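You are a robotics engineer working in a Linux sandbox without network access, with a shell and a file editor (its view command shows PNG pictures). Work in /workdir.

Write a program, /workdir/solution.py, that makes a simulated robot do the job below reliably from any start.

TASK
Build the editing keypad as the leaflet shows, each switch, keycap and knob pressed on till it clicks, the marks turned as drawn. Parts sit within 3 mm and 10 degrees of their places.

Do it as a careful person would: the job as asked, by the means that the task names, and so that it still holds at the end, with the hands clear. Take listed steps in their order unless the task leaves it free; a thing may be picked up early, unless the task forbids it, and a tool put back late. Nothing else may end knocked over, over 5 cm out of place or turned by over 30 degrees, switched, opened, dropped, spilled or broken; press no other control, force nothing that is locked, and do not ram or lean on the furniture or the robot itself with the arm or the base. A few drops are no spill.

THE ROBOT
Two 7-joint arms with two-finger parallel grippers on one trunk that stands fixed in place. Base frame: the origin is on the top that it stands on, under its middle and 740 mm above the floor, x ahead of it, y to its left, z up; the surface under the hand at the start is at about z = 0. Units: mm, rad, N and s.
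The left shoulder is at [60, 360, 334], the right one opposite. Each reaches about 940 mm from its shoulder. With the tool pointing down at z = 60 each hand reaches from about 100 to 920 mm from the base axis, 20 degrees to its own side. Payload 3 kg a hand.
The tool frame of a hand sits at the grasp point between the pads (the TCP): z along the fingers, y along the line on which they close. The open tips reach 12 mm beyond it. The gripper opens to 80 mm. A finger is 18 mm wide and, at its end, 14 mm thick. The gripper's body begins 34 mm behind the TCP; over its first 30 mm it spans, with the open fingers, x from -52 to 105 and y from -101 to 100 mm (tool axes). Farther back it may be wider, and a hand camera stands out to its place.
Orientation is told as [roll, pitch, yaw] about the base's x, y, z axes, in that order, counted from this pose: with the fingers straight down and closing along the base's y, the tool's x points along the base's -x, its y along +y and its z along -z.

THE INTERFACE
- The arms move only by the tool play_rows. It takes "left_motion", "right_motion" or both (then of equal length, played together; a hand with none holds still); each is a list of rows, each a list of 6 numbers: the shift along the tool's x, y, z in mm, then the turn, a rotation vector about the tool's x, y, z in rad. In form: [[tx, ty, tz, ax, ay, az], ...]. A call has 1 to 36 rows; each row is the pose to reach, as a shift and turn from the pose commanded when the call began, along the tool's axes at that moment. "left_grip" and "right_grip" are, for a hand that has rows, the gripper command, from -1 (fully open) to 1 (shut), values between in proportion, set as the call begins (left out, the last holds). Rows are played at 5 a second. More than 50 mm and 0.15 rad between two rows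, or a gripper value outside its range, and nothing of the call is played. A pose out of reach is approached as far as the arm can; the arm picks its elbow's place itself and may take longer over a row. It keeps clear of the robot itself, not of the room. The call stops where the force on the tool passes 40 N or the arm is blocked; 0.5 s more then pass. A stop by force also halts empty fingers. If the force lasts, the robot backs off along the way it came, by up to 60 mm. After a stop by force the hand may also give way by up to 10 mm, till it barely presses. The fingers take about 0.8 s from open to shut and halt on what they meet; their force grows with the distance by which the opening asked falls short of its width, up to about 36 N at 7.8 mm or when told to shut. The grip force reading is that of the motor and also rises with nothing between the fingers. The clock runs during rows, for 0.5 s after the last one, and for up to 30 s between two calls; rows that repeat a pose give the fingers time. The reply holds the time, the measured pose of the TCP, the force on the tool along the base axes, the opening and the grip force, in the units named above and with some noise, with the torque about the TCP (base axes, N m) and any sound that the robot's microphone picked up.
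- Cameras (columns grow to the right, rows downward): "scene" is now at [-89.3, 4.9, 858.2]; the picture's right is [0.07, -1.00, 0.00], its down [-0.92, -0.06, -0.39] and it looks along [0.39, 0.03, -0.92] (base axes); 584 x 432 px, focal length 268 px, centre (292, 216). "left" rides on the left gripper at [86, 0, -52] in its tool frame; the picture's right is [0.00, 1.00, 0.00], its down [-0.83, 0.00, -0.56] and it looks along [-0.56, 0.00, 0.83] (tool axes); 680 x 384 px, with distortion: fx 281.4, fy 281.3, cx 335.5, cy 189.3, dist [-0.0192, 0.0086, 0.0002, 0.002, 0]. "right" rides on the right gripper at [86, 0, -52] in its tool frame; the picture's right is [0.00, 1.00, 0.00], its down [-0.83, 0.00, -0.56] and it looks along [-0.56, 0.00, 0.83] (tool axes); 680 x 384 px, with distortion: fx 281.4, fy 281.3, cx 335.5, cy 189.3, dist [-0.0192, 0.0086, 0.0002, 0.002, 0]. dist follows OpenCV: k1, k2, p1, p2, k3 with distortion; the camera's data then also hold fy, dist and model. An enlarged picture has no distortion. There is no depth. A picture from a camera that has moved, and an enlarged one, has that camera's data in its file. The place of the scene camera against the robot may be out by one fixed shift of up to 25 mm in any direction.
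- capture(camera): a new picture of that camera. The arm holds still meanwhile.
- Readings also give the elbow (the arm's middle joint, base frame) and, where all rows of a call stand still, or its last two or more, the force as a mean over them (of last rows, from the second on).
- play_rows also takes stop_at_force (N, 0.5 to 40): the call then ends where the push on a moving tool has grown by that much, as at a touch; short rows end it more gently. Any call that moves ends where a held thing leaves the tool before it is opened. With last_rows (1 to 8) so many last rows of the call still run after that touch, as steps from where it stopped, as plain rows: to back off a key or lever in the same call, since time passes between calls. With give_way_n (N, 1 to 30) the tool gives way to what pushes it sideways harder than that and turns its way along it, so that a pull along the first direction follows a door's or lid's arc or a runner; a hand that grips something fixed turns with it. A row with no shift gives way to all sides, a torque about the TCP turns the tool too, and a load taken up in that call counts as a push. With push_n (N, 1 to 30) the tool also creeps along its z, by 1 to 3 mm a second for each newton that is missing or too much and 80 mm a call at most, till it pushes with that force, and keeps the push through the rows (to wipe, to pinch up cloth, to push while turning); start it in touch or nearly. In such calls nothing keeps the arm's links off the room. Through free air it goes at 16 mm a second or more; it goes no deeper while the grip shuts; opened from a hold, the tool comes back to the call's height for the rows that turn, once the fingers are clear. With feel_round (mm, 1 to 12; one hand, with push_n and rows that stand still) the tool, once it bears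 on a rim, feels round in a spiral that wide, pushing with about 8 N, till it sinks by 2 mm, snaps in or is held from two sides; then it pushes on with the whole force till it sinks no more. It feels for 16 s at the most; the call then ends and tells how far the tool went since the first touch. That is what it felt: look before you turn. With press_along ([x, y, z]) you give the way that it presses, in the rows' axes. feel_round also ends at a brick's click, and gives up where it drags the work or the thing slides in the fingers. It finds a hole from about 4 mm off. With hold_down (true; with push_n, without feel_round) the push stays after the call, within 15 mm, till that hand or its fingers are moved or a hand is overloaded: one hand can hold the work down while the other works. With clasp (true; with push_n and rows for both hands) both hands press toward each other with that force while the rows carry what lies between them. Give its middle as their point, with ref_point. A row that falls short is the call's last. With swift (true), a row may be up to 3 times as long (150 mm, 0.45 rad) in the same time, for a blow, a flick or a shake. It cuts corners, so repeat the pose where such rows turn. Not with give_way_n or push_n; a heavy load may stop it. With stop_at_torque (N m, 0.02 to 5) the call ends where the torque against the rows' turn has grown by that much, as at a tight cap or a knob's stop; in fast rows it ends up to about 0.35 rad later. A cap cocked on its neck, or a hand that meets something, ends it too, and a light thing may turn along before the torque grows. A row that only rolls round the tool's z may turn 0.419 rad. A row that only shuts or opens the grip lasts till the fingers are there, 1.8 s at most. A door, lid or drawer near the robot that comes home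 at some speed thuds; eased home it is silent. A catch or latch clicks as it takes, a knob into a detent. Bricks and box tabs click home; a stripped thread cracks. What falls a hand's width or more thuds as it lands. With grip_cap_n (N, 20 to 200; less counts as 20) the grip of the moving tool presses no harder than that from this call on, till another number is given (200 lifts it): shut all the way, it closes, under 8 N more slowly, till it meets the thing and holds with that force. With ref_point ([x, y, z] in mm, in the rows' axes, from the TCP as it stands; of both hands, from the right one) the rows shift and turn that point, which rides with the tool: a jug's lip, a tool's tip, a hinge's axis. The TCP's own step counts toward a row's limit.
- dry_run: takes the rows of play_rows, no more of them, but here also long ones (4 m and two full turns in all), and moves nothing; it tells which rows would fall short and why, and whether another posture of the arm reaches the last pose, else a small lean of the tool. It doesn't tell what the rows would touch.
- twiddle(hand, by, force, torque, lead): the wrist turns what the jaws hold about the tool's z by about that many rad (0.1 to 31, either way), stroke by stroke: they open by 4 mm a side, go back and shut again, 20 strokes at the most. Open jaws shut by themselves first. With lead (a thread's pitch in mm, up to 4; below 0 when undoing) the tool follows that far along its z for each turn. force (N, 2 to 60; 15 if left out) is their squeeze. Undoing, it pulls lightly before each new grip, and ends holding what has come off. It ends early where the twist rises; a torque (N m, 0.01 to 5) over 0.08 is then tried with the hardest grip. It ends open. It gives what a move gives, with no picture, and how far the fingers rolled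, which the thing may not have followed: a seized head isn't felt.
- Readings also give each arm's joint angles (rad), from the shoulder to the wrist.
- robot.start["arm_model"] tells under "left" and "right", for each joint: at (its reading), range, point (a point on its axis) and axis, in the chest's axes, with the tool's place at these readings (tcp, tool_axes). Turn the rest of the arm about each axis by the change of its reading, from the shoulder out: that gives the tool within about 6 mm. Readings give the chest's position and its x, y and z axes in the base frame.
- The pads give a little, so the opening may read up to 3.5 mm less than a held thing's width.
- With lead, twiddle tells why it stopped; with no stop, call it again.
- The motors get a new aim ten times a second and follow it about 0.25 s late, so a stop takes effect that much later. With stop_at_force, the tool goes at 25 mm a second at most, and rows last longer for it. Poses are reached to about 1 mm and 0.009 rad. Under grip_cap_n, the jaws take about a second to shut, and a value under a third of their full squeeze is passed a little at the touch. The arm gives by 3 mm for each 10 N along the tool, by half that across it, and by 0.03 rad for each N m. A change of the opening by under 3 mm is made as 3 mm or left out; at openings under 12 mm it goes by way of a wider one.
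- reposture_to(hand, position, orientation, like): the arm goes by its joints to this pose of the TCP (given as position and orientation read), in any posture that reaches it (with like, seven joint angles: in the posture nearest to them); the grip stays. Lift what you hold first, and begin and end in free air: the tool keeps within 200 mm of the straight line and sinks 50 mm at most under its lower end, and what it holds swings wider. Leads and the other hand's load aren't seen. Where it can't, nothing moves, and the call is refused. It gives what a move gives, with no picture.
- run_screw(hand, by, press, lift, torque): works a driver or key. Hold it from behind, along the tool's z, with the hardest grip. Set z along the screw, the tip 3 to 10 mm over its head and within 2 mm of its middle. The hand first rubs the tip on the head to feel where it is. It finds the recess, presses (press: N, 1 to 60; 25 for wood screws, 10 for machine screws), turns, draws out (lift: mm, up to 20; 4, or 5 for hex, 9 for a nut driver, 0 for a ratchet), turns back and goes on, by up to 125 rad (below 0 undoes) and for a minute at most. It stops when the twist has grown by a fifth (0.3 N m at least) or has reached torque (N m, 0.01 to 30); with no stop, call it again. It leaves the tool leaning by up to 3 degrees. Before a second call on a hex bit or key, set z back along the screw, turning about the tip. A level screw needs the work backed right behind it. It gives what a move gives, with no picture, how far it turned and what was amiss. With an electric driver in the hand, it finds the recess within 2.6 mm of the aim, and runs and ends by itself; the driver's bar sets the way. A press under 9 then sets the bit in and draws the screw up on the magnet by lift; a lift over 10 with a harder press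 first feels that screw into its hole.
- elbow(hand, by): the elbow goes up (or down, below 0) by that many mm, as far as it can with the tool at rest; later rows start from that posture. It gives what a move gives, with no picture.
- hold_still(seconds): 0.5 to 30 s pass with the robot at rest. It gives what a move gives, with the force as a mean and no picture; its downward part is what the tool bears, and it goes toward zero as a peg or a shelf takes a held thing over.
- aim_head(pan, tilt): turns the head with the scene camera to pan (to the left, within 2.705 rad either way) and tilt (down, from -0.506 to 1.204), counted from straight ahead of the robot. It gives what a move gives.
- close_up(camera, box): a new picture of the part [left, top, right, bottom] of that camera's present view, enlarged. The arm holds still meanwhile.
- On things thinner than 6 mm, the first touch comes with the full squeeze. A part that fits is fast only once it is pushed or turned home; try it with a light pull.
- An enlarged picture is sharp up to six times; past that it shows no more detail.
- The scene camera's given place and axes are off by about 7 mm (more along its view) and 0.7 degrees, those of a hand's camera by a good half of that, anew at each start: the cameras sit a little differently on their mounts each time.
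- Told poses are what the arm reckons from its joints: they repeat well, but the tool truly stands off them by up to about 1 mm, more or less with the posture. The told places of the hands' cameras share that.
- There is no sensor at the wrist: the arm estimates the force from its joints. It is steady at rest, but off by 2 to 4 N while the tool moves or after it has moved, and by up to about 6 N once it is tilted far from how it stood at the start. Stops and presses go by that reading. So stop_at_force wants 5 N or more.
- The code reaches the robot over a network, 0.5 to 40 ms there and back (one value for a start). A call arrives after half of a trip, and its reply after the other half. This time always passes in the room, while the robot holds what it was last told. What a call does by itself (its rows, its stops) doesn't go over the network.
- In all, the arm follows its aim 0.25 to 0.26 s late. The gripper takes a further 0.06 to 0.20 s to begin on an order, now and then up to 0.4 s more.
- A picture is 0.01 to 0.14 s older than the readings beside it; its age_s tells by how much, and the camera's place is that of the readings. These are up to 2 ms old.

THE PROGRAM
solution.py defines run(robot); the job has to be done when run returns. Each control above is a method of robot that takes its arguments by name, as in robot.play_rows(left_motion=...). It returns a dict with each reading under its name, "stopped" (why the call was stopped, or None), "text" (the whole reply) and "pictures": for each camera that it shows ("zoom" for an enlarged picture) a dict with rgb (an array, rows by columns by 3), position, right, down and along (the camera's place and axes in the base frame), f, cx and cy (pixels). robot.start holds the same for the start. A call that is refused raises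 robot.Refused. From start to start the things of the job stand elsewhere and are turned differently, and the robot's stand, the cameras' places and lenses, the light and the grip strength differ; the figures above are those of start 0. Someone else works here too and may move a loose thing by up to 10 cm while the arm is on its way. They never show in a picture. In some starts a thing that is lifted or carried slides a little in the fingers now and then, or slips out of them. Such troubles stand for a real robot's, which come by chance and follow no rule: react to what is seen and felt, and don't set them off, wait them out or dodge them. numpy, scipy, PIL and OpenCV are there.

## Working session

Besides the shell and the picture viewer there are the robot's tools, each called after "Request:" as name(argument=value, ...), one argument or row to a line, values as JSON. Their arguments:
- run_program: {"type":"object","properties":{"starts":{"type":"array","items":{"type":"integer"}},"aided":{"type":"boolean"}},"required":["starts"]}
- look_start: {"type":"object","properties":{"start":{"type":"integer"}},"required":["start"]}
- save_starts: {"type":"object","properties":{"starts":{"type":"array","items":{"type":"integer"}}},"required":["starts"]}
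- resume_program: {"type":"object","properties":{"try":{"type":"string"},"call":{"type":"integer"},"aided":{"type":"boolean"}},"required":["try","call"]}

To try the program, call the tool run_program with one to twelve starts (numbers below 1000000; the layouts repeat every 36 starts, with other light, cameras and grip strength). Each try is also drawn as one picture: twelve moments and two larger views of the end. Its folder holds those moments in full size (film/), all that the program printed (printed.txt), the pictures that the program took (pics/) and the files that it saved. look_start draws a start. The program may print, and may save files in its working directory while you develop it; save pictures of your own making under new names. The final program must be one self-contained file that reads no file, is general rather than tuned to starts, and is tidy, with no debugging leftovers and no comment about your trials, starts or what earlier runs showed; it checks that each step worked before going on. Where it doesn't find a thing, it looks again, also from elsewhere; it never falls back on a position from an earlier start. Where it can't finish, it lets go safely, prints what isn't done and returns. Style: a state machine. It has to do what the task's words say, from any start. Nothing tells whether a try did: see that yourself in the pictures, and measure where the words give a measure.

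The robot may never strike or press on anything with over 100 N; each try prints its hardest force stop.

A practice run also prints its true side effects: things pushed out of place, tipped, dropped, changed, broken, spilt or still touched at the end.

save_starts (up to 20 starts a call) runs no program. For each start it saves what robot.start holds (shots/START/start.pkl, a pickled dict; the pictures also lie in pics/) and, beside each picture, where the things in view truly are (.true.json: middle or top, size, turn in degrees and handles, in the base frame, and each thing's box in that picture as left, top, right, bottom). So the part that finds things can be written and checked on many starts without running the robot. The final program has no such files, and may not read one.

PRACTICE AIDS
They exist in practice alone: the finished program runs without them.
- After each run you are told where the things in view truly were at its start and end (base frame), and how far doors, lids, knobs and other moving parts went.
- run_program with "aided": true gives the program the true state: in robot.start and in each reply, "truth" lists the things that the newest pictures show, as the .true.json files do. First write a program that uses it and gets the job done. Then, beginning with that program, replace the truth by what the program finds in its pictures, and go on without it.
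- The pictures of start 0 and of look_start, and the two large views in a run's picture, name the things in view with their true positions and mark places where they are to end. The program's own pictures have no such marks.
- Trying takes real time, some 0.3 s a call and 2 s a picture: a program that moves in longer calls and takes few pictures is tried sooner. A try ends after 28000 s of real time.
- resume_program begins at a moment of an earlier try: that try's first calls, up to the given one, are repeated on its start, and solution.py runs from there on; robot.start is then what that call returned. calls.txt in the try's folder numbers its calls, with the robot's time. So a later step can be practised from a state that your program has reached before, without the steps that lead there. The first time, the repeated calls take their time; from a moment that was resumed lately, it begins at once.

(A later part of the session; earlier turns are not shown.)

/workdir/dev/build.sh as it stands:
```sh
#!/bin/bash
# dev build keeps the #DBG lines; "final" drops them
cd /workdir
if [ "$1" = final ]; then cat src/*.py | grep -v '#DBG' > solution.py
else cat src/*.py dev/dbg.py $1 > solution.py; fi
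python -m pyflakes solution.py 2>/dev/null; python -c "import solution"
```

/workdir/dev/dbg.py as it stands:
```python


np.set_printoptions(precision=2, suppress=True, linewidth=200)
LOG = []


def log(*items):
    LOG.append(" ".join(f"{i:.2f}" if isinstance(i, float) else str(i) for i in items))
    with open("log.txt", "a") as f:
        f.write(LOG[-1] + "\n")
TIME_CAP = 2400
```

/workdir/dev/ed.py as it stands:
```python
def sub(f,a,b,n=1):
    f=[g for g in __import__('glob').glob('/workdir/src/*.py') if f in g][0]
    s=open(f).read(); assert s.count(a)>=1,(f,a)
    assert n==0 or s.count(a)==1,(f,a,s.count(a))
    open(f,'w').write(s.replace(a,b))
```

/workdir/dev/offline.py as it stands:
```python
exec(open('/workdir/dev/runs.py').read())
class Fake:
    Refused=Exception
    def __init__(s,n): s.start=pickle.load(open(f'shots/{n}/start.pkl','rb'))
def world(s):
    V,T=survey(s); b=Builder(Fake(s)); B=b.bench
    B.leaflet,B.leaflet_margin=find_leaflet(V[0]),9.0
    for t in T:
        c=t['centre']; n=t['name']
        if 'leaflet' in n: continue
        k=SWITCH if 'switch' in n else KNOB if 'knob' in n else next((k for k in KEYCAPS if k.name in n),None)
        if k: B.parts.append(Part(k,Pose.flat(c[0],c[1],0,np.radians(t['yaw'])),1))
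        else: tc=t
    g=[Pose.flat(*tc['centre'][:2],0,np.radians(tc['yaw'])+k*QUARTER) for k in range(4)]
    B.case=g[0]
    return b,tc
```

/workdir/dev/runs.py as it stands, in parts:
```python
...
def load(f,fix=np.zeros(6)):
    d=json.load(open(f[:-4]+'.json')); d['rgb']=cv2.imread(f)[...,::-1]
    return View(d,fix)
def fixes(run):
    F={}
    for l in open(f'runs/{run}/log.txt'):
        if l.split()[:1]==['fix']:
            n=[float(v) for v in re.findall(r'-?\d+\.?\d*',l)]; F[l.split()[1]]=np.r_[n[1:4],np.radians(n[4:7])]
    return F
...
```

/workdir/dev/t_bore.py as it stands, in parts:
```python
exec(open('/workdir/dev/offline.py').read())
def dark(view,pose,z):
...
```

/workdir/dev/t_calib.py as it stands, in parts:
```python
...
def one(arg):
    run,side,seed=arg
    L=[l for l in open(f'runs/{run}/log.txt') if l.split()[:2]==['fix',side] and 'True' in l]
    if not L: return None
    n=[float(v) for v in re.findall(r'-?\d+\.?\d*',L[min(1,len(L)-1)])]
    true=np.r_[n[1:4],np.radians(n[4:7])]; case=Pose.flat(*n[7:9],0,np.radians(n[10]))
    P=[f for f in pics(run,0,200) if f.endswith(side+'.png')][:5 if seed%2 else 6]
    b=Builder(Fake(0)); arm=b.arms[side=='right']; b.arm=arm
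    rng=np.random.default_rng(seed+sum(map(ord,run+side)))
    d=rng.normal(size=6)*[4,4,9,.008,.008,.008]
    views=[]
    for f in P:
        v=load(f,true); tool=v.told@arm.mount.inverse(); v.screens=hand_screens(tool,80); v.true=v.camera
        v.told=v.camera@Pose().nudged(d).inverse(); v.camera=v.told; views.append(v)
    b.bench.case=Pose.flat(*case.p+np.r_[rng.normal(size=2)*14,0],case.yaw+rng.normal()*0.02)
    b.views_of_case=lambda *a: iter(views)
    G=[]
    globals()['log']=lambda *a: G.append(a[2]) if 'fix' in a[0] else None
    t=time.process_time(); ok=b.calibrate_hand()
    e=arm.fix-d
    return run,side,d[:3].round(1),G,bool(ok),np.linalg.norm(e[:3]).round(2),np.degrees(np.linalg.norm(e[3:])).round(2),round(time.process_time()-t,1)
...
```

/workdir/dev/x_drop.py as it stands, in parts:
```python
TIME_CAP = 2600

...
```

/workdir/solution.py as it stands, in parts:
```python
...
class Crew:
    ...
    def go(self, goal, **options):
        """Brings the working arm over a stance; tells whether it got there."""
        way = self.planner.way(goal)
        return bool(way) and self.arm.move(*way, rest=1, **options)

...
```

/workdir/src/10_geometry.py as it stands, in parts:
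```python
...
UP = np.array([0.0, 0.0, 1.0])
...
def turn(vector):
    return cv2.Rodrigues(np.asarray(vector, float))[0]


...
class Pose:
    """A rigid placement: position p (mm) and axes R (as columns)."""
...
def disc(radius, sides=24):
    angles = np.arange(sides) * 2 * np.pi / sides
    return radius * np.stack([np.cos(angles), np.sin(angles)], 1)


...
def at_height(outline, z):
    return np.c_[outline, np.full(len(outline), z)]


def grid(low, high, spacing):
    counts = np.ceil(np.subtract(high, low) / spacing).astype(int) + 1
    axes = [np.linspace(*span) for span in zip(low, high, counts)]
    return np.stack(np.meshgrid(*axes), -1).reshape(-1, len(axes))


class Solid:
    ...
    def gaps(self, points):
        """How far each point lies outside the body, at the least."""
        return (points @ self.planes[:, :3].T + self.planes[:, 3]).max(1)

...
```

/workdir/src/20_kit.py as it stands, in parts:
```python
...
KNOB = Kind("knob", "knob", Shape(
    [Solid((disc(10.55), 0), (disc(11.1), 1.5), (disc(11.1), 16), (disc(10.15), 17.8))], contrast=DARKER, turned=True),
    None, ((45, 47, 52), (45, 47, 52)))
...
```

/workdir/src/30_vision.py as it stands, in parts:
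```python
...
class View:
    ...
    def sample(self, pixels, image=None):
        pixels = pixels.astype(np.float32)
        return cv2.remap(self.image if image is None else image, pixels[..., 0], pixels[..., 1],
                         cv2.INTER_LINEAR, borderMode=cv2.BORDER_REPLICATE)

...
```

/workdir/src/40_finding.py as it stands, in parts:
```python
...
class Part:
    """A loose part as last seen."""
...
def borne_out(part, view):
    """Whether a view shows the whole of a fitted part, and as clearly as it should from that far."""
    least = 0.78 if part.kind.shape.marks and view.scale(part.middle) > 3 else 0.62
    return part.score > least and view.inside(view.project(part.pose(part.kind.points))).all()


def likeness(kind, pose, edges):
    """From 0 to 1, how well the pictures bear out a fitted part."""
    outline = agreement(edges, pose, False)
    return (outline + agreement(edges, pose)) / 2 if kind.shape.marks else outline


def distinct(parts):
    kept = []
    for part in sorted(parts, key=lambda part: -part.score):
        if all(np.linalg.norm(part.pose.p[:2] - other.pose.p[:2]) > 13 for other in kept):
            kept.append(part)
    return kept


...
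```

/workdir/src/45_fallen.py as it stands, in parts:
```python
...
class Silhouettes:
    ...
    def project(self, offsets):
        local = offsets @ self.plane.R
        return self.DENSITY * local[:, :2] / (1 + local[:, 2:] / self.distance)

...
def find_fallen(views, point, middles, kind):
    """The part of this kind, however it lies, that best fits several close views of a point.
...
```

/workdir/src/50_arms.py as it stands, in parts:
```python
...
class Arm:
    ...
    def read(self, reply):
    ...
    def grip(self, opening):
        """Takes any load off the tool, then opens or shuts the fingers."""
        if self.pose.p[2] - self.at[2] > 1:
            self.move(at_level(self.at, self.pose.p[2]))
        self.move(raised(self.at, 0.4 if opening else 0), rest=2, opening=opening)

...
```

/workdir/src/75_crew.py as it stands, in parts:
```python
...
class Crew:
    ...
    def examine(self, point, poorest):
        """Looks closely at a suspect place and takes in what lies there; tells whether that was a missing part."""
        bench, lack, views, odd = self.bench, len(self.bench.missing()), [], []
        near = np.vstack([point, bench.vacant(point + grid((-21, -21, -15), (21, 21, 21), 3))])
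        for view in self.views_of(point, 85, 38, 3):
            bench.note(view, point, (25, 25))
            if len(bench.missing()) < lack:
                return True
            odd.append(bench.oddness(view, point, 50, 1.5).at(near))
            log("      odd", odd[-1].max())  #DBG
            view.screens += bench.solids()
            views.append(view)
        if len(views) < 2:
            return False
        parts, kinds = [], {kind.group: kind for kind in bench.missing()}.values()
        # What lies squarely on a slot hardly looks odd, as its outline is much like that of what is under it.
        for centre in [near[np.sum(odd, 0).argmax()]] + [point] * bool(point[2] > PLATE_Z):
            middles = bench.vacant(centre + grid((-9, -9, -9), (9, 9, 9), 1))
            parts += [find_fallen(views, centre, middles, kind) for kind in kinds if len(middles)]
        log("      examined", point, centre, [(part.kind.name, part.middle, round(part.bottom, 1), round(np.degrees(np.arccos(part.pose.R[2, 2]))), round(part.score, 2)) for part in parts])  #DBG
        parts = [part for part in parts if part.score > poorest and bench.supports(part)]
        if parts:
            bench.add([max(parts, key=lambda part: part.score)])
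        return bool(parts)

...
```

```bash
cd /workdir && python - <<'EOF'
import sys,re
sys.path.insert(0,'dev')
from ed import sub
sub('40_','''    """The parts that stand upright on the table within `half` of `centre`."""''','''    """The parts that stand on the table within `half` of `centre`: upright, or in the case of knobs on either end."""''')
sub('40_','''    return distinct([part for part in parts if borne_out(part, view)])

''','''    return distinct([oriented(part, [view]) for part in parts if borne_out(part, view)])


def oriented(part, views):
    """The same part. A knob, whose outline doesn't tell its ends apart, is turned over if the views show
    a dark bore in its top, or none in its underside."""
    doubt = 0.0
    for view, (z, side) in itertools.product(views, ((0, -1), (KNOB.top, 1)) if part.kind is KNOB else ()):
        ray = view.camera.p - part.middle
        facing = side * part.pose.R[:, 2] @ ray / np.linalg.norm(ray)
        middle, ring = (np.median(view.sample(view.project(part.pose(at_height(disc(radius), z)))[None]))
                        for radius in (1.5, 6.8))
        doubt += side * max(0, facing - 0.25) * (np.log((ring + 4) / (middle + 4)) - 0.4)
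    return Part(KNOB, part.pose @ Pose(KNOB.top * UP, turn((np.pi, 0, 0))), part.score) if doubt > 0 else part

''')
sub('45_','''    return max(parts, key=lambda part: part.score)''','''    return oriented(max(parts, key=lambda part: part.score), views)''')
sub('60_','''            found = [new for new in [Part(part.kind, pose, likeness(part.kind, pose, edges))] if borne_out(new, view)]
''','''            new = Part(part.kind, pose, likeness(part.kind, pose, edges))
            found = [oriented(new, [view])] if borne_out(new, view) else []
''')
sub('80_','''        if found:
            log("    seen", found.pose.p - part.pose.p, found.score)  #DBG
''','''        if found and not found.standing:
            return self.choose
        if found:
            log("    seen", found.pose.p - part.pose.p, found.score)  #DBG
''')
sub('60_','KEEP_OUT = (15, 33, 70, 130), (80, 96, 97, 91)','KEEP_OUT = (15, 33, 70, 130), (78, 94, 95, 89)')
sub('60_','''        self.daring = 0.0  # how far into the barrels a hand may try to reach''','''        self.daring = 0.0  # how much nearer than usual a hand may go to the barrels, and twice that to the leaflet''')
sub('60_','''- self.leaflet_margin)
            gaps.append(self.wall''','''- self.leaflet_margin + 2 * self.daring)
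            gaps.append(self.wall''')
sub('80_','''        self.surveys, self.searches = self.surveys + 1, 0
        self.bench.parts, self.bench.daring = [], 2.0 * self.surveys
''','''        self.bench.parts, self.bench.daring = [], 2.0 * self.surveys
        self.surveys, self.searches = self.surveys + 1, 0
''')
sub('80_','''        self.plans = 0 if slot.filled else self.plans
''','''        if slot.filled:
            self.plans, self.surveys, bench.daring = 0, 1, 0.0
''')
EOF
sed -n '/def search/,/def drawback/p' src/80_builder.py; awk 'length>120 && !/#DBG/' src/*.py
cat > /tmp/a.py <<'EOF'
exec(open('/workdir/dev/offline.py').read())
run='038_start252'
F=fixes(run)
for names,pt in (((860,863),(296,182,33)),((906,909),(338,28,11))):
    P=[f for f in glob.glob(f'runs/{run}/pics/*zoom.png') if names[0]<=int(f.split('/')[-1].split('_')[0])<=names[1]+13]
    print(sorted(P))
    views=[load(f,F['left']) for f in sorted(P)[:3]]
    import re
    L=[l for l in open(f'runs/{run}/log.txt') if 'examined' in l and 'knob' in l]
    print(L[0 if pt[2]>20 else 1])
    n=[float(v) for v in re.findall(r'-?\d+\.\d*',L[0 if pt[2]>20 else 1].replace('np.float64',''))]
    c=np.array(n[6:9])
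    p=find_fallen(views,c,c+grid((-4,-4,-4),(4,4,4),1),KNOB); print(p.middle,p.pose.R[:,2],p.score)
    q=Part(KNOB, p.pose @ Pose(KNOB.top * UP, turn((np.pi, 0, 0))),1); print(oriented(q,views).pose.R[:,2])
EOF
python /tmp/a.py
```

```text
    def search(self):
        """Looks for the missing parts. One that turns out to sit in its slot only needs a push."""
        bench, known = self.bench, list(self.bench.parts)
        self.searches = 0 if self.hunt(*self.clue, *STANDARDS[self.searches]) else self.searches + 1
        self.clue = (self.clue[0], False)
        self.fresh = [part for part in bench.parts if part not in known]
        for part, slot in itertools.product(self.fresh, bench.empty_slots()):
            if bench.sits_in(part, slot):
                bench.parts.remove(part)
                for arm in self.arms_for(part.middle):
                    for goal in self.planners[arm].over_slot(slot, bench.case):
                        if self.use(arm) and self.go(goal):
                            self.job = Job(part, Grip(goal, part.kind.width), goal, slot)
                            return self.push_home
        return self.choose

    # ---- planning

    def in_reach(self, slots, case, margin=0.0):
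        """Whether some hand gets at each of these slots of a case at this pose."""
        return all(any(planner.over_slot(slot, case, margin) for planner in self.planners.values()) for slot in slots)

    def steps_left(self, part, pose):
        """How many shifts a part at this pose needs before it can be fitted: none if a hand can take it straight
        to its slot, one if a hand can take it squarely at all, else two."""
        moved, planners = Part(part.kind, pose, part.score), self.planners.values()
        if not moved.standing or not any(any(planner.takes(moved, part)) for planner in planners):
            return 2
        return 0 if any(any(planner.placings(moved, self.bench.empty_slots(), part)) for planner in planners) else 1

    def drawback(self, part, bound=3):
['runs/038_start252/pics/860_zoom.png', 'runs/038_start252/pics/863_zoom.png']
      examined [286.5 180.1  34. ] [286.5 180.1  34. ] [('knob', array([295.57, 181.45,  32.88]), np.float64(23.7), 178, np.float64(0.87)), ('knob', array([295.53, 181.48,  32.87]), np.float64(23.7), 179, np.float64(0.87))]

[295.34 181.22  33.22] [-0.    0.02  1.  ] 0.9335232668566003
[-0.    0.02  1.  ]
['runs/038_start252/pics/906_zoom.png', 'runs/038_start252/pics/909_zoom.png', 'runs/038_start252/pics/922_zoom.png']
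      examined [341.72  32.3   12.49] [338.72  29.3    6.49] [('knob', array([338.15,  28.4 ,  11.44]), np.float64(0.2), 91, np.float64(0.77))]

[338.15  28.37  11.41] [ 0.28 -0.96  0.02] 0.7860082304526749
[ 0.28 -0.96  0.02]
```

```bash
cd /workdir && python - <<'EOF'
import sys,re
sys.path.insert(0,'dev')
from ed import sub
sub('80_','''        state = self.clear_view
        while state:
''','''        state, after_errors = self.clear_view, [self.recover] * 3 + [self.finish, None]
        while state:
''')
sub('80_','''            except self.robot.Refused as refusal:
                print("The robot refused a call:", refusal)
                state = None if state == self.finish else self.finish
''','''            except (self.robot.Refused, ArithmeticError, ValueError) as error:
                print(f"The step {state.__name__} broke off: {error}")
                print(__import__("traceback").format_exc())  #DBG
                state = after_errors.pop(0)
''')
sub('80_','''    def finish(self):
        """Puts down whatever is still held and takes the hands away."""
        arm = self.arm
        if arm and arm.holding:
            self.go(self.job.grip.at)
''','''    # ---- stopping

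    def recover(self):
        """Takes up the work afresh after a step has broken off."""
        self.finish()
        return self.survey if self.surveys else self.clear_view

    def finish(self):
        """Puts down whatever is still held and takes the hands away."""
        arm = self.arm
        if arm and arm.holding:
            if self.job.part:
                self.go(self.job.grip.at)
''')
EOF
sed -i 's/^TIME_CAP = 2600/TIME_CAP = 2300/' dev/x_drop.py
dev/build.sh dev/x_drop.py; awk 'length>120 && !/#DBG/' src/*.py
```

```text
(no output)
```

Request:
run_program(
  starts=[259,264,252,256,270,271,258,260,261,265,266,268],
)

```text
start 259: the program ran to its end; ended at 2491 s after 2198 calls; force stops 0; side effects: none; picture: runs/039_start259/film.png
truly, at the start (base frame, mm): keypad case middle [228.0, 258.0, 19.0], turned -112.0 degrees; white keycap middle [415.0, 184.0, 5.0], turned -178.0 degrees; key switch middle [462.0, 165.0, 8.0], turned 138.0 degrees; purple keycap middle [62.0, 125.0, 5.0], turned 167.0 degrees; key switch middle [461.0, 398.0, 8.0], turned 79.0 degrees; key switch middle [419.0, 495.0, 8.0], turned -133.0 degrees; key switch middle [420.0, 456.0, 8.0], turned -164.0 degrees; orange keycap middle [202.0, -172.0, 5.0], turned 168.0 degrees; knurled knob middle [316.0, 95.0, 9.0], turned 80.0 degrees; knurled knob middle [351.0, -42.0, 9.0], turned 29.0 degrees; leaflet middle [604.0, 185.0, 133.0], turned -89.0 degrees
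truly, at the end (base frame, mm): keypad case middle [290.0, 233.0, 19.0], turned -105.0 degrees; key switch middle [302.0, 200.0, 27.0], turned -105.0 degrees; key switch middle [286.0, 308.0, 27.0], turned -15.0 degrees; yellow keycap middle [389.0, 307.0, 5.0], turned 118.0 degrees; key switch middle [322.0, 273.0, 27.0], turned -105.0 degrees; black keycap middle [351.0, 155.0, 5.0], turned 45.0 degrees; key switch middle [316.0, 249.0, 27.0], turned 75.0 degrees; purple keycap middle [62.0, 125.0, 5.0], turned 167.0 degrees; key switch middle [309.0, 224.0, 27.0], turned 165.0 degrees; red keycap middle [423.0, -46.0, 5.0], turned 37.0 degrees; key switch middle [276.0, 410.0, 8.0], turned -17.0 degrees; key switch middle [419.0, 495.0, 8.0], turned -133.0 degrees; key switch middle [420.0, 456.0, 8.0], turned -164.0 degrees; orange keycap middle [202.0, -172.0, 5.0], turned 168.0 degrees; knurled knob middle [260.0, -6.0, 9.0], turned 93.0 degrees; knurled knob middle [350.0, -44.0, 9.0], turned 31.0 degrees
Not done: switch 7, switch 8, switch 9, white keycap, green keycap, yellow keycap, black keycap, purple keycap, red keycap, blue keycap, pink keycap, orange keycap, knob 1, knob 2

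start 264: the program ran to its end; ended at 2336 s after 1772 calls; force stops 0; side effects: none; picture: runs/039_start264/film.png
truly, at the start (base frame, mm): keypad case middle [139.0, 194.0, 19.0], turned -111.0 degrees; key switch middle [355.0, 394.0, 8.0], turned -64.0 degrees; white keycap middle [397.0, -143.0, 5.0], turned -11.0 degrees; green keycap middle [272.0, -66.0, 5.0], turned 52.0 degrees; black keycap middle [206.0, -58.0, 5.0], turned -129.0 degrees; key switch middle [326.0, 87.0, 8.0], turned -166.0 degrees; purple keycap middle [186.0, -162.0, 5.0], turned 115.0 degrees; red keycap middle [257.0, -130.0, 5.0], turned -42.0 degrees; key switch middle [322.0, 309.0, 8.0], turned -83.0 degrees; pink keycap middle [36.0, -117.0, 5.0], turned -104.0 degrees; orange keycap middle [5.0, 90.0, 5.0], turned 42.0 degrees; knurled knob middle [296.0, 235.0, 9.0], turned -18.0 degrees; knurled knob middle [349.0, 190.0, 9.0], turned -149.0 degrees; leaflet middle [497.0, 145.0, 133.0], turned -90.0 degrees
truly, at the end (base frame, mm): keypad case middle [195.0, 152.0, 19.0], turned -134.0 degrees; key switch middle [355.0, 394.0, 8.0], turned -64.0 degrees; key switch middle [186.0, 405.0, 8.0], turned -131.0 degrees; key switch middle [204.0, 328.0, 8.0], turned -80.0 degrees; yellow keycap middle [254.0, -3.0, 5.0], turned -119.0 degrees; key switch middle [273.0, 368.0, 8.0], turned -60.0 degrees; black keycap middle [206.0, -58.0, 5.0], turned -129.0 degrees; key switch middle [260.0, 190.0, 27.0], turned -134.0 degrees; purple keycap middle [186.0, -162.0, 5.0], turned 115.0 degrees; red keycap middle [257.0, -130.0, 5.0], turned -42.0 degrees; blue keycap middle [271.0, 112.0, 5.0], turned 66.0 degrees; key switch middle [277.0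, 53.0, 8.0], turned 22.0 degrees; pink keycap middle [36.0, -117.0, 5.0], turned -104.0 degrees; orange keycap middle [5.0, 90.0, 5.0], turned 42.0 degrees; knurled knob middle [296.0, 235.0, 9.0], turned -18.0 degrees; knurled knob middle [349.0, 190.0, 9.0], turned -149.0 degrees
Not done: switch 2, switch 3, switch 4, switch 5, switch 6, switch 7, switch 8, switch 9, white keycap, green keycap, yellow keycap, black keycap, purple keycap, red keycap, blue keycap, pink keycap, orange keycap, knob 1, knob 2

start 252: the program ran to its end; ended at 946 s after 984 calls; force stops 0; side effects: none; picture: runs/039_start252/film.png
truly, at the start (base frame, mm): keypad case middle [335.0, 165.0, 19.0], turned -165.0 degrees; white keycap middle [189.0, 116.0, 5.0], turned -43.0 degrees; green keycap middle [151.0, -242.0, 5.0], turned -49.0 degrees; yellow keycap middle [361.0, -44.0, 5.0], turned 42.0 degrees; black keycap middle [382.0, -91.0, 5.0], turned 94.0 degrees; purple keycap middle [258.0, -16.0, 5.0], turned 99.0 degrees; key switch middle [408.0, 19.0, 8.0], turned 49.0 degrees; key switch middle [371.0, 290.0, 8.0], turned 124.0 degrees; key switch middle [411.0, 303.0, 8.0], turned -102.0 degrees; key switch middle [395.0, 63.0, 8.0], turned 3.0 degrees; orange keycap middle [167.0, -96.0, 5.0], turned 144.0 degrees; knurled knob middle [382.0, 362.0, 9.0], turned -111.0 degrees; knurled knob middle [232.0, -184.0, 9.0], turned 130.0 degrees; leaflet middle [601.0, 106.0, 133.0], turned -92.0 degrees
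truly, at the end (base frame, mm): keypad case middle [329.0, 164.0, 19.0], turned -166.0 degrees; key switch middle [307.0, 137.0, 27.0], turned 15.0 degrees; key switch middle [320.0, 186.0, 27.0], turned -76.0 degrees; yellow keycap middle [355.0, 149.0, 36.0], turned -166.0 degrees; black keycap middle [331.0, 143.0, 36.0], turned 104.0 degrees; key switch middle [344.0, 192.0, 27.0], turned 14.0 degrees; purple keycap middle [307.0, 137.0, 36.0], turned -165.0 degrees; red keycap middle [393.0, 204.0, 36.0], turned 14.0 degrees; blue keycap middle [369.0, 198.0, 36.0], turned 104.0 degrees; pink keycap middle [344.0, 192.0, 36.0], turned -166.0 degrees; orange keycap middle [320.0, 186.0, 36.0], turned -166.0 degrees; knurled knob middle [269.0, 127.0, 35.0], turned -128.0 degrees; knurled knob middle [258.0, 170.0, 35.0], turned -22.0 degrees
The keypad is built.

start 256: the program ran to its end; ended at 1474 s after 1413 calls; force stops 1, the hardest at 40 N; side effects: none; picture: runs/039_start256/film.png
truly, at the start (base frame, mm): keypad case middle [299.0, 189.0, 19.0], turned -93.0 degrees; yellow keycap middle [442.0, 288.0, 5.0], turned 3.0 degrees; black keycap middle [371.0, -105.0, 5.0], turned 136.0 degrees; purple keycap middle [267.0, 42.0, 5.0], turned -53.0 degrees; blue keycap middle [456.0, 60.0, 5.0], turned 14.0 degrees; knurled knob middle [502.0, -61.0, 9.0], turned 119.0 degrees; leaflet middle [591.0, 232.0, 133.0], turned -88.0 degrees
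truly, at the end (base frame, mm): keypad case middle [347.0, 136.0, 19.0], turned -88.0 degrees; key switch middle [369.0, 108.0, 27.0], turned -178.0 degrees; yellow keycap middle [368.0, 158.0, 36.0], turned 92.0 degrees; key switch middle [368.0, 133.0, 27.0], turned -89.0 degrees; black keycap middle [368.0, 133.0, 36.0], turned -178.0 degrees; purple keycap middle [369.0, 108.0, 36.0], turned -88.0 degrees; key switch middle [368.0, 158.0, 27.0], turned -88.0 degrees; pink keycap middle [324.0, 157.0, 36.0], turned -89.0 degrees; orange keycap middle [324.0, 132.0, 36.0], turned 2.0 degrees; knurled knob middle [326.0, 68.0, 35.0], turned 159.0 degrees; knurled knob middle [370.0, 69.0, 35.0], turned 98.0 degrees; leaflet middle [591.0, 232.0, 133.0], turned -88.0 degrees
The keypad is built.

start 270: the program ran to its end; ended at 1713 s after 1545 calls; force stops 0; side effects: none; picture: runs/039_start270/film.png
truly, at the start (base frame, mm): keypad case middle [152.0, 163.0, 19.0], turned 9.0 degrees; white keycap middle [309.0, 233.0, 5.0], turned 112.0 degrees; key switch middle [456.0, 356.0, 8.0], turned 81.0 degrees; green keycap middle [436.0, 240.0, 5.0], turned 18.0 degrees; yellow keycap middle [221.0, 30.0, 5.0], turned 90.0 degrees; black keycap middle [399.0, 112.0, 5.0], turned -173.0 degrees; purple keycap middle [319.0, 110.0, 5.0], turned -143.0 degrees; key switch middle [498.0, 432.0, 8.0], turned 32.0 degrees; red keycap middle [322.0, -14.0, 5.0], turned 2.0 degrees; blue keycap middle [360.0, 225.0, 5.0], turned -146.0 degrees; pink keycap middle [259.0, 21.0, 5.0], turned -174.0 degrees; orange keycap middle [148.0, -113.0, 5.0], turned 1.0 degrees; knurled knob middle [249.0, -64.0, 9.0], turned 35.0 degrees; leaflet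 middle [586.0, 98.0, 133.0], turned -92.0 degrees
truly, at the end (base frame, mm): keypad case middle [196.0, 148.0, 19.0], turned 24.0 degrees; key switch middle [190.0, 169.0, 27.0], turned 114.0 degrees; white keycap middle [121.0, 137.0, 36.0], turned 24.0 degrees; green keycap middle [144.0, 148.0, 36.0], turned 24.0 degrees; key switch middle [167.0, 158.0, 27.0], turned 114.0 degrees; yellow keycap middle [167.0, 158.0, 36.0], turned 24.0 degrees; key switch middle [144.0, 148.0, 27.0], turned -156.0 degrees; black keycap middle [190.0, 169.0, 36.0], turned -156.0 degrees; purple keycap middle [212.0, 179.0, 36.0], turned 24.0 degrees; red keycap middle [140.0, 97.0, 36.0], turned -65.0 degrees; key switch middle [185.0, 118.0, 27.0], turned 24.0 degrees; blue keycap middle [162.0, 108.0, 36.0], turned -156.0 degrees; pink keycap middle [185.0, 118.0, 36.0], turned -156.0 degrees; key switch middle [121.0, 137.0, 27.0], turned 114.0 degrees; orange keycap middle [208.0, 128.0, 36.0], turned -66.0 degrees; knurled knob middle [266.0, 155.0, 35.0], turned 33.0 degrees
The keypad is built.

start 271: the program ran to its end; ended at 1807 s after 1702 calls; force stops 0; side effects: none; picture: runs/039_start271/film.png
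truly, at the start (base frame, mm): keypad case middle [284.0, 177.0, 19.0], turned -82.0 degrees; white keycap middle [456.0, 71.0, 5.0], turned 0.0 degrees; key switch middle [168.0, 303.0, 8.0], turned 44.0 degrees; green keycap middle [418.0, -166.0, 5.0], turned -167.0 degrees; key switch middle [445.0, 318.0, 8.0], turned -24.0 degrees; yellow keycap middle [383.0, 131.0, 5.0], turned 32.0 degrees; key switch middle [426.0, 446.0, 8.0], turned -155.0 degrees; black keycap middle [286.0, -12.0, 5.0], turned -51.0 degrees; key switch middle [474.0, 525.0, 8.0], turned 96.0 degrees; purple keycap middle [374.0, 209.0, 5.0], turned -7.0 degrees; red keycap middle [189.0, 80.0, 5.0], turned 51.0 degrees; blue keycap middle [171.0, 225.0, 5.0], turned 127.0 degrees; key switch middle [396.0, 274.0, 8.0], turned -108.0 degrees; pink keycap middle [402.0, -55.0, 5.0], turned 46.0 degrees; key switch middle [430.0, 208.0, 8.0], turned -108.0 degrees; orange keycap middle [319.0, 329.0, 5.0], turned 84.0 degrees
truly, at the end (base frame, mm): keypad case middle [294.0, 179.0, 19.0], turned -86.0 degrees; white keycap middle [309.0, 252.0, 36.0], turned -85.0 degrees; green keycap middle [311.0, 227.0, 36.0], turned -86.0 degrees; yellow keycap middle [313.0, 202.0, 36.0], turned 94.0 degrees; key switch middle [269.0, 199.0, 27.0], turned -85.0 degrees; black keycap middle [315.0, 177.0, 36.0], turned -85.0 degrees; key switch middle [271.0, 174.0, 27.0], turned 94.0 degrees; purple keycap middle [317.0, 153.0, 36.0], turned -86.0 degrees; red keycap middle [265.0, 249.0, 36.0], turned 94.0 degrees; blue keycap middle [267.0, 224.0, 36.0], turned 95.0 degrees; key switch middle [317.0, 153.0, 27.0], turned -86.0 degrees; pink keycap middle [269.0, 199.0, 36.0], turned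 95.0 degrees; orange keycap middle [271.0, 174.0, 36.0], turned 94.0 degrees; knurled knob middle [320.0, 114.0, 35.0], turned -173.0 degrees; knurled knob middle [276.0, 110.0, 35.0], turned -81.0 degrees
The keypad is built.

start 258: the program ran to its end; ended at 1393 s after 1287 calls; force stops 1, the hardest at 40 N; side effects: none; picture: runs/039_start258/film.png
truly, at the start (base frame, mm): keypad case middle [280.0, 190.0, 19.0], turned -90.0 degrees; white keycap middle [279.0, 24.0, 5.0], turned 175.0 degrees; green keycap middle [167.0, -24.0, 5.0], turned 167.0 degrees; yellow keycap middle [238.0, 26.0, 5.0], turned -100.0 degrees; black keycap middle [395.0, 132.0, 5.0], turned -75.0 degrees; purple keycap middle [237.0, -20.0, 5.0], turned -178.0 degrees; key switch middle [423.0, 188.0, 8.0], turned -87.0 degrees; red keycap middle [431.0, 20.0, 5.0], turned -84.0 degrees; blue keycap middle [445.0, 276.0, 5.0], turned 73.0 degrees; pink keycap middle [130.0, 154.0, 5.0], turned 152.0 degrees; orange keycap middle [297.0, -108.0, 5.0], turned -49.0 degrees; knurled knob middle [174.0, 118.0, 9.0], turned 129.0 degrees; leaflet middle [594.0, 165.0, 133.0], turned -88.0 degrees
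truly, at the end (base frame, mm): keypad case middle [270.0, 191.0, 19.0], turned -90.0 degrees; white keycap middle [292.0, 263.0, 36.0], turned -91.0 degrees; key switch middle [291.0, 163.0, 27.0], turned 0.0 degrees; green keycap middle [292.0, 238.0, 36.0], turned -91.0 degrees; key switch middle [292.0, 213.0, 27.0], turned 180.0 degrees; yellow keycap middle [292.0, 213.0, 36.0], turned 90.0 degrees; key switch middle [291.0, 188.0, 27.0], turned -90.0 degrees; black keycap middle [291.0, 188.0, 36.0], turned 0.0 degrees; purple keycap middle [291.0, 163.0, 36.0], turned -90.0 degrees; red keycap middle [248.0, 264.0, 36.0], turned 0.0 degrees; blue keycap middle [248.0, 239.0, 36.0], turned 180.0 degrees; pink keycap middle [248.0, 214.0, 36.0], turned 89.0 degrees; orange keycap middle [247.0, 189.0, 36.0], turned -90.0 degrees; knurled knob middle [247.0, 125.0, 35.0], turned 25.0 degrees; knurled knob middle [291.0, 124.0, 35.0], turned 26.0 degrees
The keypad is built.

start 260: the program ran to its end; ended at 980 s after 1623 calls; force stops 0; side effects: none; picture: runs/039_start260/film.png
truly, at the start (base frame, mm): keypad case middle [187.0, -74.0, 19.0], turned -23.0 degrees; green keycap middle [356.0, -36.0, 5.0], turned -171.0 degrees; key switch middle [448.0, 197.0, 8.0], turned -68.0 degrees; orange keycap middle [470.0, -5.0, 5.0], turned 172.0 degrees; knurled knob middle [59.0, -219.0, 9.0], turned -28.0 degrees; leaflet middle [599.0, 61.0, 133.0], turned -92.0 degrees
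truly, at the end (base frame, mm): keypad case middle [218.0, -88.0, 19.0], turned -23.0 degrees; key switch middle [206.0, -60.0, 27.0], turned -23.0 degrees; green keycap middle [356.0, -36.0, 5.0], turned -171.0 degrees; key switch middle [183.0, -51.0, 27.0], turned 157.0 degrees; yellow keycap middle [322.0, -288.0, 5.0], turned 151.0 degrees; black keycap middle [219.0, 66.0, 5.0], turned 19.0 degrees; key switch middle [229.0, -70.0, 27.0], turned -113.0 degrees; red keycap middle [267.0, 52.0, 5.0], turned 1.0 degrees; key switch middle [410.0, 73.0, 8.0], turned -163.0 degrees; blue keycap middle [371.0, 96.0, 5.0], turned 15.0 degrees; pink keycap middle [196.0, -218.0, 5.0], turned -33.0 degrees; key switch middle [160.0, -41.0, 27.0], turned -113.0 degrees; orange keycap middle [470.0, -5.0, 5.0], turned 172.0 degrees; knurled knob middle [318.0, 102.0, 9.0], turned 60.0 degrees; knurled knob middle [59.0, -219.0, 9.0], turned -28.0 degrees
Not done: switch 5, switch 6, switch 7, switch 8, switch 9, white keycap, green keycap, yellow keycap, black keycap, purple keycap, red keycap, blue keycap, pink keycap, orange keycap, knob 1, knob 2

start 261: the program ran to its end; ended at 967 s after 973 calls; force stops 0; side effects: none; picture: runs/039_start261/film.png
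truly, at the start (base frame, mm): keypad case middle [291.0, 54.0, 19.0], turned -96.0 degrees; white keycap middle [250.0, -207.0, 5.0], turned 109.0 degrees; green keycap middle [461.0, 59.0, 5.0], turned 10.0 degrees; black keycap middle [280.0, -155.0, 5.0], turned 126.0 degrees; key switch middle [494.0, 282.0, 8.0], turned -1.0 degrees; red keycap middle [106.0, 89.0, 5.0], turned -21.0 degrees; pink keycap middle [503.0, -205.0, 5.0], turned -116.0 degrees; knurled knob middle [242.0, 341.0, 9.0], turned -49.0 degrees; knurled knob middle [425.0, 179.0, 9.0], turned 120.0 degrees; leaflet middle [608.0, 36.0, 133.0], turned -90.0 degrees
truly, at the end (base frame, mm): keypad case middle [285.0, 55.0, 19.0], turned -95.0 degrees; yellow keycap middle [307.0, 76.0, 36.0], turned -94.0 degrees; key switch middle [305.0, 51.0, 27.0], turned -5.0 degrees; black keycap middle [305.0, 51.0, 36.0], turned 85.0 degrees; purple keycap middle [303.0, 26.0, 36.0], turned -94.0 degrees; key switch middle [303.0, 26.0, 27.0], turned 176.0 degrees; key switch middle [307.0, 76.0, 27.0], turned 85.0 degrees; pink keycap middle [264.0, 79.0, 36.0], turned 86.0 degrees; orange keycap middle [262.0, 54.0, 36.0], turned 85.0 degrees; knurled knob middle [256.0, -10.0, 35.0], turned 49.0 degrees; knurled knob middle [300.0, -13.0, 35.0], turned 134.0 degrees
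The keypad is built.

start 265: the program ran to its end; ended at 1515 s after 1562 calls; force stops 0; side effects: none; picture: runs/039_start265/film.png
truly, at the start (base frame, mm): keypad case middle [216.0, 152.0, 19.0], turned -82.0 degrees; green keycap middle [405.0, -142.0, 5.0], turned 167.0 degrees; purple keycap middle [377.0, 81.0, 5.0], turned 116.0 degrees; key switch middle [415.0, 253.0, 8.0], turned -70.0 degrees; leaflet middle [545.0, 263.0, 133.0], turned -92.0 degrees
truly, at the end (base frame, mm): keypad case middle [238.0, 135.0, 19.0], turned -83.0 degrees; key switch middle [256.0, 159.0, 27.0], turned -83.0 degrees; green keycap middle [253.0, 184.0, 36.0], turned -83.0 degrees; key switch middle [262.0, 109.0, 27.0], turned 7.0 degrees; yellow keycap middle [256.0, 159.0, 36.0], turned 97.0 degrees; black keycap middle [259.0, 134.0, 36.0], turned 97.0 degrees; purple keycap middle [262.0, 109.0, 36.0], turned -83.0 degrees; key switch middle [209.0, 179.0, 27.0], turned 7.0 degrees; key switch middle [259.0, 134.0, 27.0], turned -173.0 degrees; blue keycap middle [209.0, 179.0, 36.0], turned 97.0 degrees; key switch middle [215.0, 129.0, 27.0], turned 6.0 degrees; key switch middle [212.0, 154.0, 27.0], turned -83.0 degrees; orange keycap middle [215.0, 129.0, 36.0], turned 7.0 degrees; knurled knob middle [266.0, 71.0, 35.0], turned -109.0 degrees; knurled knob middle [222.0, 66.0, 35.0], turned -97.0 degrees; leaflet middle [545.0, 263.0, 133.0], turned -92.0 degrees
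The keypad is built.

start 266: the program ran to its end; ended at 1023 s after 1079 calls; force stops 0; side effects: none; picture: runs/039_start266/film.png
truly, at the start (base frame, mm): keypad case middle [340.0, 118.0, 19.0], turned -168.0 degrees; green keycap middle [426.0, -115.0, 5.0], turned -132.0 degrees; yellow keycap middle [261.0, -168.0, 5.0], turned -157.0 degrees; red keycap middle [252.0, -222.0, 5.0], turned 169.0 degrees; knurled knob middle [249.0, 246.0, 9.0], turned -17.0 degrees; knurled knob middle [366.0, -100.0, 9.0], turned -134.0 degrees; leaflet middle [576.0, 84.0, 133.0], turned -92.0 degrees
truly, at the end (base frame, mm): keypad case middle [341.0, 114.0, 19.0], turned -170.0 degrees; key switch middle [317.0, 88.0, 27.0], turned -170.0 degrees; yellow keycap middle [367.0, 97.0, 36.0], turned -170.0 degrees; black keycap middle [342.0, 92.0, 36.0], turned 101.0 degrees; purple keycap middle [317.0, 88.0, 36.0], turned -170.0 degrees; key switch middle [359.0, 140.0, 27.0], turned 10.0 degrees; key switch middle [334.0, 136.0, 27.0], turned 101.0 degrees; pink keycap middle [359.0, 140.0, 36.0], turned 11.0 degrees; orange keycap middle [334.0, 136.0, 36.0], turned 100.0 degrees; knurled knob middle [271.0, 124.0, 35.0], turned -17.0 degrees; knurled knob middle [279.0, 81.0, 35.0], turned 123.0 degrees
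The keypad is built.

start 268: the program ran to its end; ended at 2641 s after 2128 calls; force stops 2, the hardest at 40 N; side effects: none; picture: runs/039_start268/film.png
truly, at the start (base frame, mm): keypad case middle [239.0, 6.0, 19.0], turned 6.0 degrees; white keycap middle [398.0, 37.0, 5.0], turned -35.0 degrees; green keycap middle [185.0, -179.0, 5.0], turned -136.0 degrees; yellow keycap middle [323.0, -134.0, 5.0], turned -49.0 degrees; black keycap middle [177.0, 158.0, 5.0], turned -105.0 degrees; purple keycap middle [406.0, -18.0, 5.0], turned -121.0 degrees; red keycap middle [345.0, -174.0, 5.0], turned -71.0 degrees; blue keycap middle [267.0, -168.0, 5.0], turned 60.0 degrees; key switch middle [77.0, 248.0, 8.0], turned -122.0 degrees; pink keycap middle [415.0, -113.0, 5.0], turned -101.0 degrees; orange keycap middle [352.0, 95.0, 5.0], turned 9.0 degrees; knurled knob middle [366.0, 343.0, 9.0], turned 108.0 degrees; knurled knob middle [235.0, -99.0, 9.0], turned 131.0 degrees; leaflet middle [587.0, 49.0, 133.0], turned -89.0 degrees
truly, at the end (base frame, mm): keypad case middle [243.0, 6.0, 19.0], turned 6.0 degrees; key switch middle [244.0, 27.0, 27.0], turned 6.0 degrees; white keycap middle [381.0, -217.0, 5.0], turned -174.0 degrees; key switch middle [219.0, 24.0, 27.0], turned -84.0 degrees; green keycap middle [185.0, -179.0, 5.0], turned -136.0 degrees; key switch middle [174.0, -25.0, 27.0], turned 96.0 degrees; yellow keycap middle [275.0, -12.0, 29.0], turned -32.0 degrees; key switch middle [194.0, 21.0, 27.0], turned 6.0 degrees; black keycap middle [177.0, 158.0, 5.0], turned -105.0 degrees; key switch middle [224.0, -20.0, 27.0], turned 96.0 degrees; purple keycap middle [406.0, -18.0, 5.0], turned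 -121.0 degrees; key switch middle [269.0, 30.0, 27.0], turned -174.0 degrees; red keycap middle [345.0, -174.0, 5.0], turned -71.0 degrees; blue keycap middle [267.0, -168.0, 5.0], turned 60.0 degrees; key switch middle [248.0, -17.0, 27.0], turned 96.0 degrees; pink keycap middle [415.0, -113.0, 5.0], turned -101.0 degrees
Not done: white keycap, green keycap, yellow keycap, black keycap, purple keycap, red keycap, blue keycap, pink keycap, orange keycap, knob 1, knob 2
```

```bash
cd /workdir; for s in 259 264; do python dev/brief.py "runs/039_start$s*" | cut -c1-260 | head -48; done
```

```text
== runs/039_start259
 <find_case> <survey> <search> S <search> S S E[sw z22.0 t33 0.38;sw z15.8 t20 0.45]
183 x57 r case(204,197)>Non <slide> z1.1 w49.8
216 x24 r case(250,168)>Non <slide> z-0.4 w49.8
264 x12 l swit(228,560,-0.3)>Non z-0.2 w14.7
335 x20 r swit(310,40)>s1 z-0.4 w14.7 <FORCED> <DROP> <search> S S E[sw z24.1 t0 0.84;sw z24.1 t0 0.84]
399 x10 r swit(322,179)>Non z-0.0 w14.7
424 r swit(261,69)>s1 z-0.2 w14.7 h-0.8,-0.4/1.0 T2.9 H-0.5* a0.6/0.8
452 r swit(461,168,-0.5)>Non z-0.4 w14.7
479 r swit(398,6)>s2 z-0.4 w14.7 h-0.4,-0.1/1.0 T2.9 H-0.1* a0.9/0.8
511 l swit(247,502,-0.3)>Non z-0.0 w14.7
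554 r swit(311,40)>s3 z0.4 w14.7 h-0.3,-0.4/1.0 T3.4 H-0.0* a0.2/0.8
591 l swit(273,461,-0.3)>Non z0.3 w14.7
635 r swit(311,40)>s4 z0.3 w14.7 h-0.6,-0.3/1.0 T3.5 H-0.3* a0.4/0.8
673 l swit(155,459,0.8)>Non z-0.0 w15.0
712 r swit(259,65)>s5 z-0.1 w14.7 h-0.0,-0.4/1.0 T2.8 H-0.1* a0.2/0.8
749 x4 l swit(315,485)>Non z0.1 w14.7
791 r swit(262,70)>s6 z0.2 w14.7 h-0.5,-0.3/1.0 T3.1 H-0.2* a0.3/0.8
830 l swit(463,399)>Non z-0.5 w14.7
862 r swit(331,41)>s7 z-0.1 w14.7 <FORCED> <DROP> <search> S S E[sw z5.3 t53 0.44] E[sw z1.1 t119 0.5] S E[sw z21.1 t115 0.34;sw z25.4 t54 0.42] E[sw z3.5 t62 0.4;sw z34.1 t122 0.4] E[sw z38.0 t88 0.29;sw z22.0 t67 0.29] E[sw z14.6 t24 0.42]
1033 x56 r swit(338,91,-0.5)>Non z0.0 w0.0 <lose> <search> S <search> S S E[sw z-4.3 t58 0.54] S E[sw z-3.0 t22 0.46] E[sw z22.3 t117 0.33;sw z30.7 t175 0.28] E[sw z8 t87 0.34;sw z35.7 t155 0.45] E[sw z5.3 t63 0.4] E[sw z18.0 t115 0.29;sw z14.4 t97 0.37] S E[k
2099 x199 l swit(338,83,-0.5)>Non z-0.5 w0.0 <lose> <search> <ASTRAY> S
2144 x35 l knob(318,97,-0.5)>Non z-0.4 w21.3 <search> S E[sw z5.4 t171 0.54;kn z0.7 t89 0.8]
2192 x10 l knob(299,27,0.8)>Non z0.3 w21.3 <search> S
2233 l swit(368,-26)>Non z0.0 w14.7 <search> S E[sw z5.7 t167 0.05] S E[sw z4 t69 0.09] S E[sw z31.7 t149 0.27;sw z18.9 t113 0.22] E[sw z-6.3 t86 0.34] E[sw z-1.9 t112 0.34;sw z25.9 t55 0.27] E[sw z3.2 t79 0.36] E[sw z-8.0 t80 0.38] S <ASTRAY> E[sw z-5.3 t36 0
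== runs/039_start264
 <find_case> <survey> <search> S <search> S S
132 x40 l yell(257,156)>Non z0.2 w16.9 <DROP> <search> S S E[ye z-0.0 t179 0.9]
181 x10 l yell(296,91,-0.5)>Non z0.9 w17.3 <ASIDE> <search> S S E[ye z-1.0 t175 0.81]
238 x65 l yell(295,90,-0.5)>Non z-0.2 w17.3 <ASIDE> <search> S S E[ye z-1.6 t175 0.79]
292 x73 l yell(285,91,0.8)>Non z0.1 w17.3 <search> S E[ye z-0.1 t106 0.87]
341 x10 l yell(291,32,0.8)>Non z0.3 w17.5
371 l swit(264,235,-0.3)>Non z0.5 w14.4
411 x2 r case(115,132)>Non <slide> z0.5 w49.7
441 x18 r swit(328,88)>s1 z-0.1 w14.4 h0.4,-0.2/1.0 T1.0 C1.3 C3.5 H-0.9* a0.4/0.8
502 r swit(281,51)>s2 z0.6 w14.4 <FORCED> <DROP> <search> S S E[sw z-0.1 t73 0.77]
530 x10 r swit(269,126,0.3)>Non z-0.3 w13.5 <search> S E[sw z0.0 t47 0.69] S S E[sw z2.4 t18 0.41;sw z14.6 t64 0.37] E[sw z13.8 t119 0.45;sw z35.2 t80 0.34] S S E[sw z-3.5 t126 0.21] S S S S S S S S S S S E[sw z-4.9 t89 0.3] S S S E[sw z-6.4 t55 0.53] E[sw z-3
1408 x79 r swit(376,-193)>Non z-0.4 w14.6
1438 r swit(323,309)>s2 z0.1 w14.4 <FORCED> <DROP> <search> S S E[sw z-1.8 t100 0.69] E[sw z-0.2 t99 0.78;sw z17.8 t138 0.36]
1495 x18 r swit(267,236)>Non z-0.4 w16.6 <search> S E[sw z-0.3 t77 0.69] S S E[sw z2.5 t18 0.39;sw z28.6 t8 0.26] E[sw z0.5 t79 0.36;sw z31.5 t117 0.34] S S E[sw z-3.9 t97 0.2] S S S S S S S E[sw z2.5 t91 0.34] S S S S S S S S E[sw z-5.3 t73 0.34] S S S S S E[
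```

```bash
cd /workdir && for s in 260; do python dev/brief.py "runs/039_start$s*" | cut -c1-420 | tail -12; done;  python dev/brief.py "runs/039_start268*" | cut -c1-500 | tail -7; grep -c . runs/039_start260/printed.txt
```

```text
267 r swit(126,112)>s5 z-0.4 w14.5 <FORCED> <DROP> <search> S S S E[sw z18.5 t69 0.15;sw z35.5 t170 0.3] E[sw z25.6 t113 0.25;sw z19.4 t73 0.23] S E[sw z0.8 t76 0.92]
411 x30 l swit(439,83,-0.5)>Non z-0.2 w14.6 <ASTRAY> <ASIDE> <ASTRAY> <search> <ASTRAY> S E[sw z0.6 t75 0.87]
462 x79 l swit(435,81,-0.5)>Non z-0.3 w14.6 <ASTRAY> <ASIDE> <ASTRAY> <search> <ASTRAY> S E[sw z0.8 t76 0.91]
511 x74 l swit(433,80,-0.5)>Non z0.2 w14.6 <ASTRAY> <ASIDE> <ASTRAY> <search> <ASTRAY> S E[sw z0.8 t76 0.9]
560 x74 l swit(430,79,-0.5)>Non z0.5 w14.6 <ASTRAY> <ASIDE> <ASTRAY> <search> <ASTRAY> S E[sw z0.4 t76 0.9]
610 x73 l swit(426,77,-0.5)>Non z-0.2 w14.6 <ASTRAY> <ASIDE> <ASTRAY> <search> <ASTRAY> S E[sw z0.8 t76 0.9]
661 x69 l swit(425,77,-0.5)>Non z0.1 w14.6 <ASTRAY> <ASIDE> <ASTRAY> <search> <ASTRAY> S E[sw z0.7 t76 0.9]
712 x73 l swit(421,76,-0.5)>Non z-0.2 w14.6 <ASTRAY> <ASIDE> <ASTRAY> <search> <ASTRAY> S E[sw z0.5 t77 0.92]
762 x73 l swit(420,74,-0.5)>Non z0.2 w14.6 <ASTRAY> <ASIDE> <ASTRAY> <search> <ASTRAY> S E[sw z1.1 t76 0.91]
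814 x74 l swit(417,74,-0.5)>Non z-0.1 w14.6 <ASTRAY> <ASIDE> <ASTRAY> <search> <ASTRAY> S E[sw z0.8 t76 0.92]
866 x73 l swit(415,74,-0.5)>Non z-0.2 w14.6 <ASTRAY> <ASIDE> <ASTRAY> <search> <ASTRAY> S E[sw z0.6 t76 0.92]
917 x78 l swit(412,73,-0.5)>Non z0.1 w14.6 <ASTRAY> <ASIDE> <ASTRAY> <search> <ASTRAY> S S E[sw z0.7 t76 0.93] <finish> end 969.80
1956 l swit(380,206)>s9 z0.0 w14.4 h1.6,-0.8/1.0 T3.6 H-1.6* a0.2/0.8
1984 l whit(401,36)>whi z-0.1 w17.3 <FORCED> <DROP> <search> S S E[wh z25.6 t45 0.86;wh z25.6 t45 0.86]
2023 x10 l whit(214,-26)>Non <!!> z4.8 w0.0 <lose> <search> S E[wh z25.6 t42 0.88;wh z25.6 t42 0.89]
2052 x11 l whit(219,-28,-0.3)>Non <!!> z5.0 w0.0 <lose> <search> S E[wh z25.4 t106 0.59;wh z24.7 t46 0.43] S E[wh z25.2 t104 0.79]
2100 x30 l whit(224,-46,0.9)>Non z0.2 w17.5
2127 l yell(324,-135)>yel z-0.2 w17.3 <FORCED> <DROP> <search> S S E[ye z25.3 t179 0.73;ye z25.4 t180 0.72]
2158 x10 l yell(279,-15,-0.5)>Non z-0.0 w17.3 <ASIDE> <search> S E[ye z25.3 t176 0.67;ye z25.3 t176 0.67] S S S E[ye z-7.4 t65 0.24] E[ye z1.0 t115 0.12] S S S S S S S S S S S S S E[ye z-3.2 t90 0.3] S S S S S S S S S S S <ASTRAY> E[ye z-0.6 t61 0.41] E[ye z2.2 t87 0.4] S E[ye z-0.6 t141 0.36] S S S <ASTRAY> S end 2626.00
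1
```

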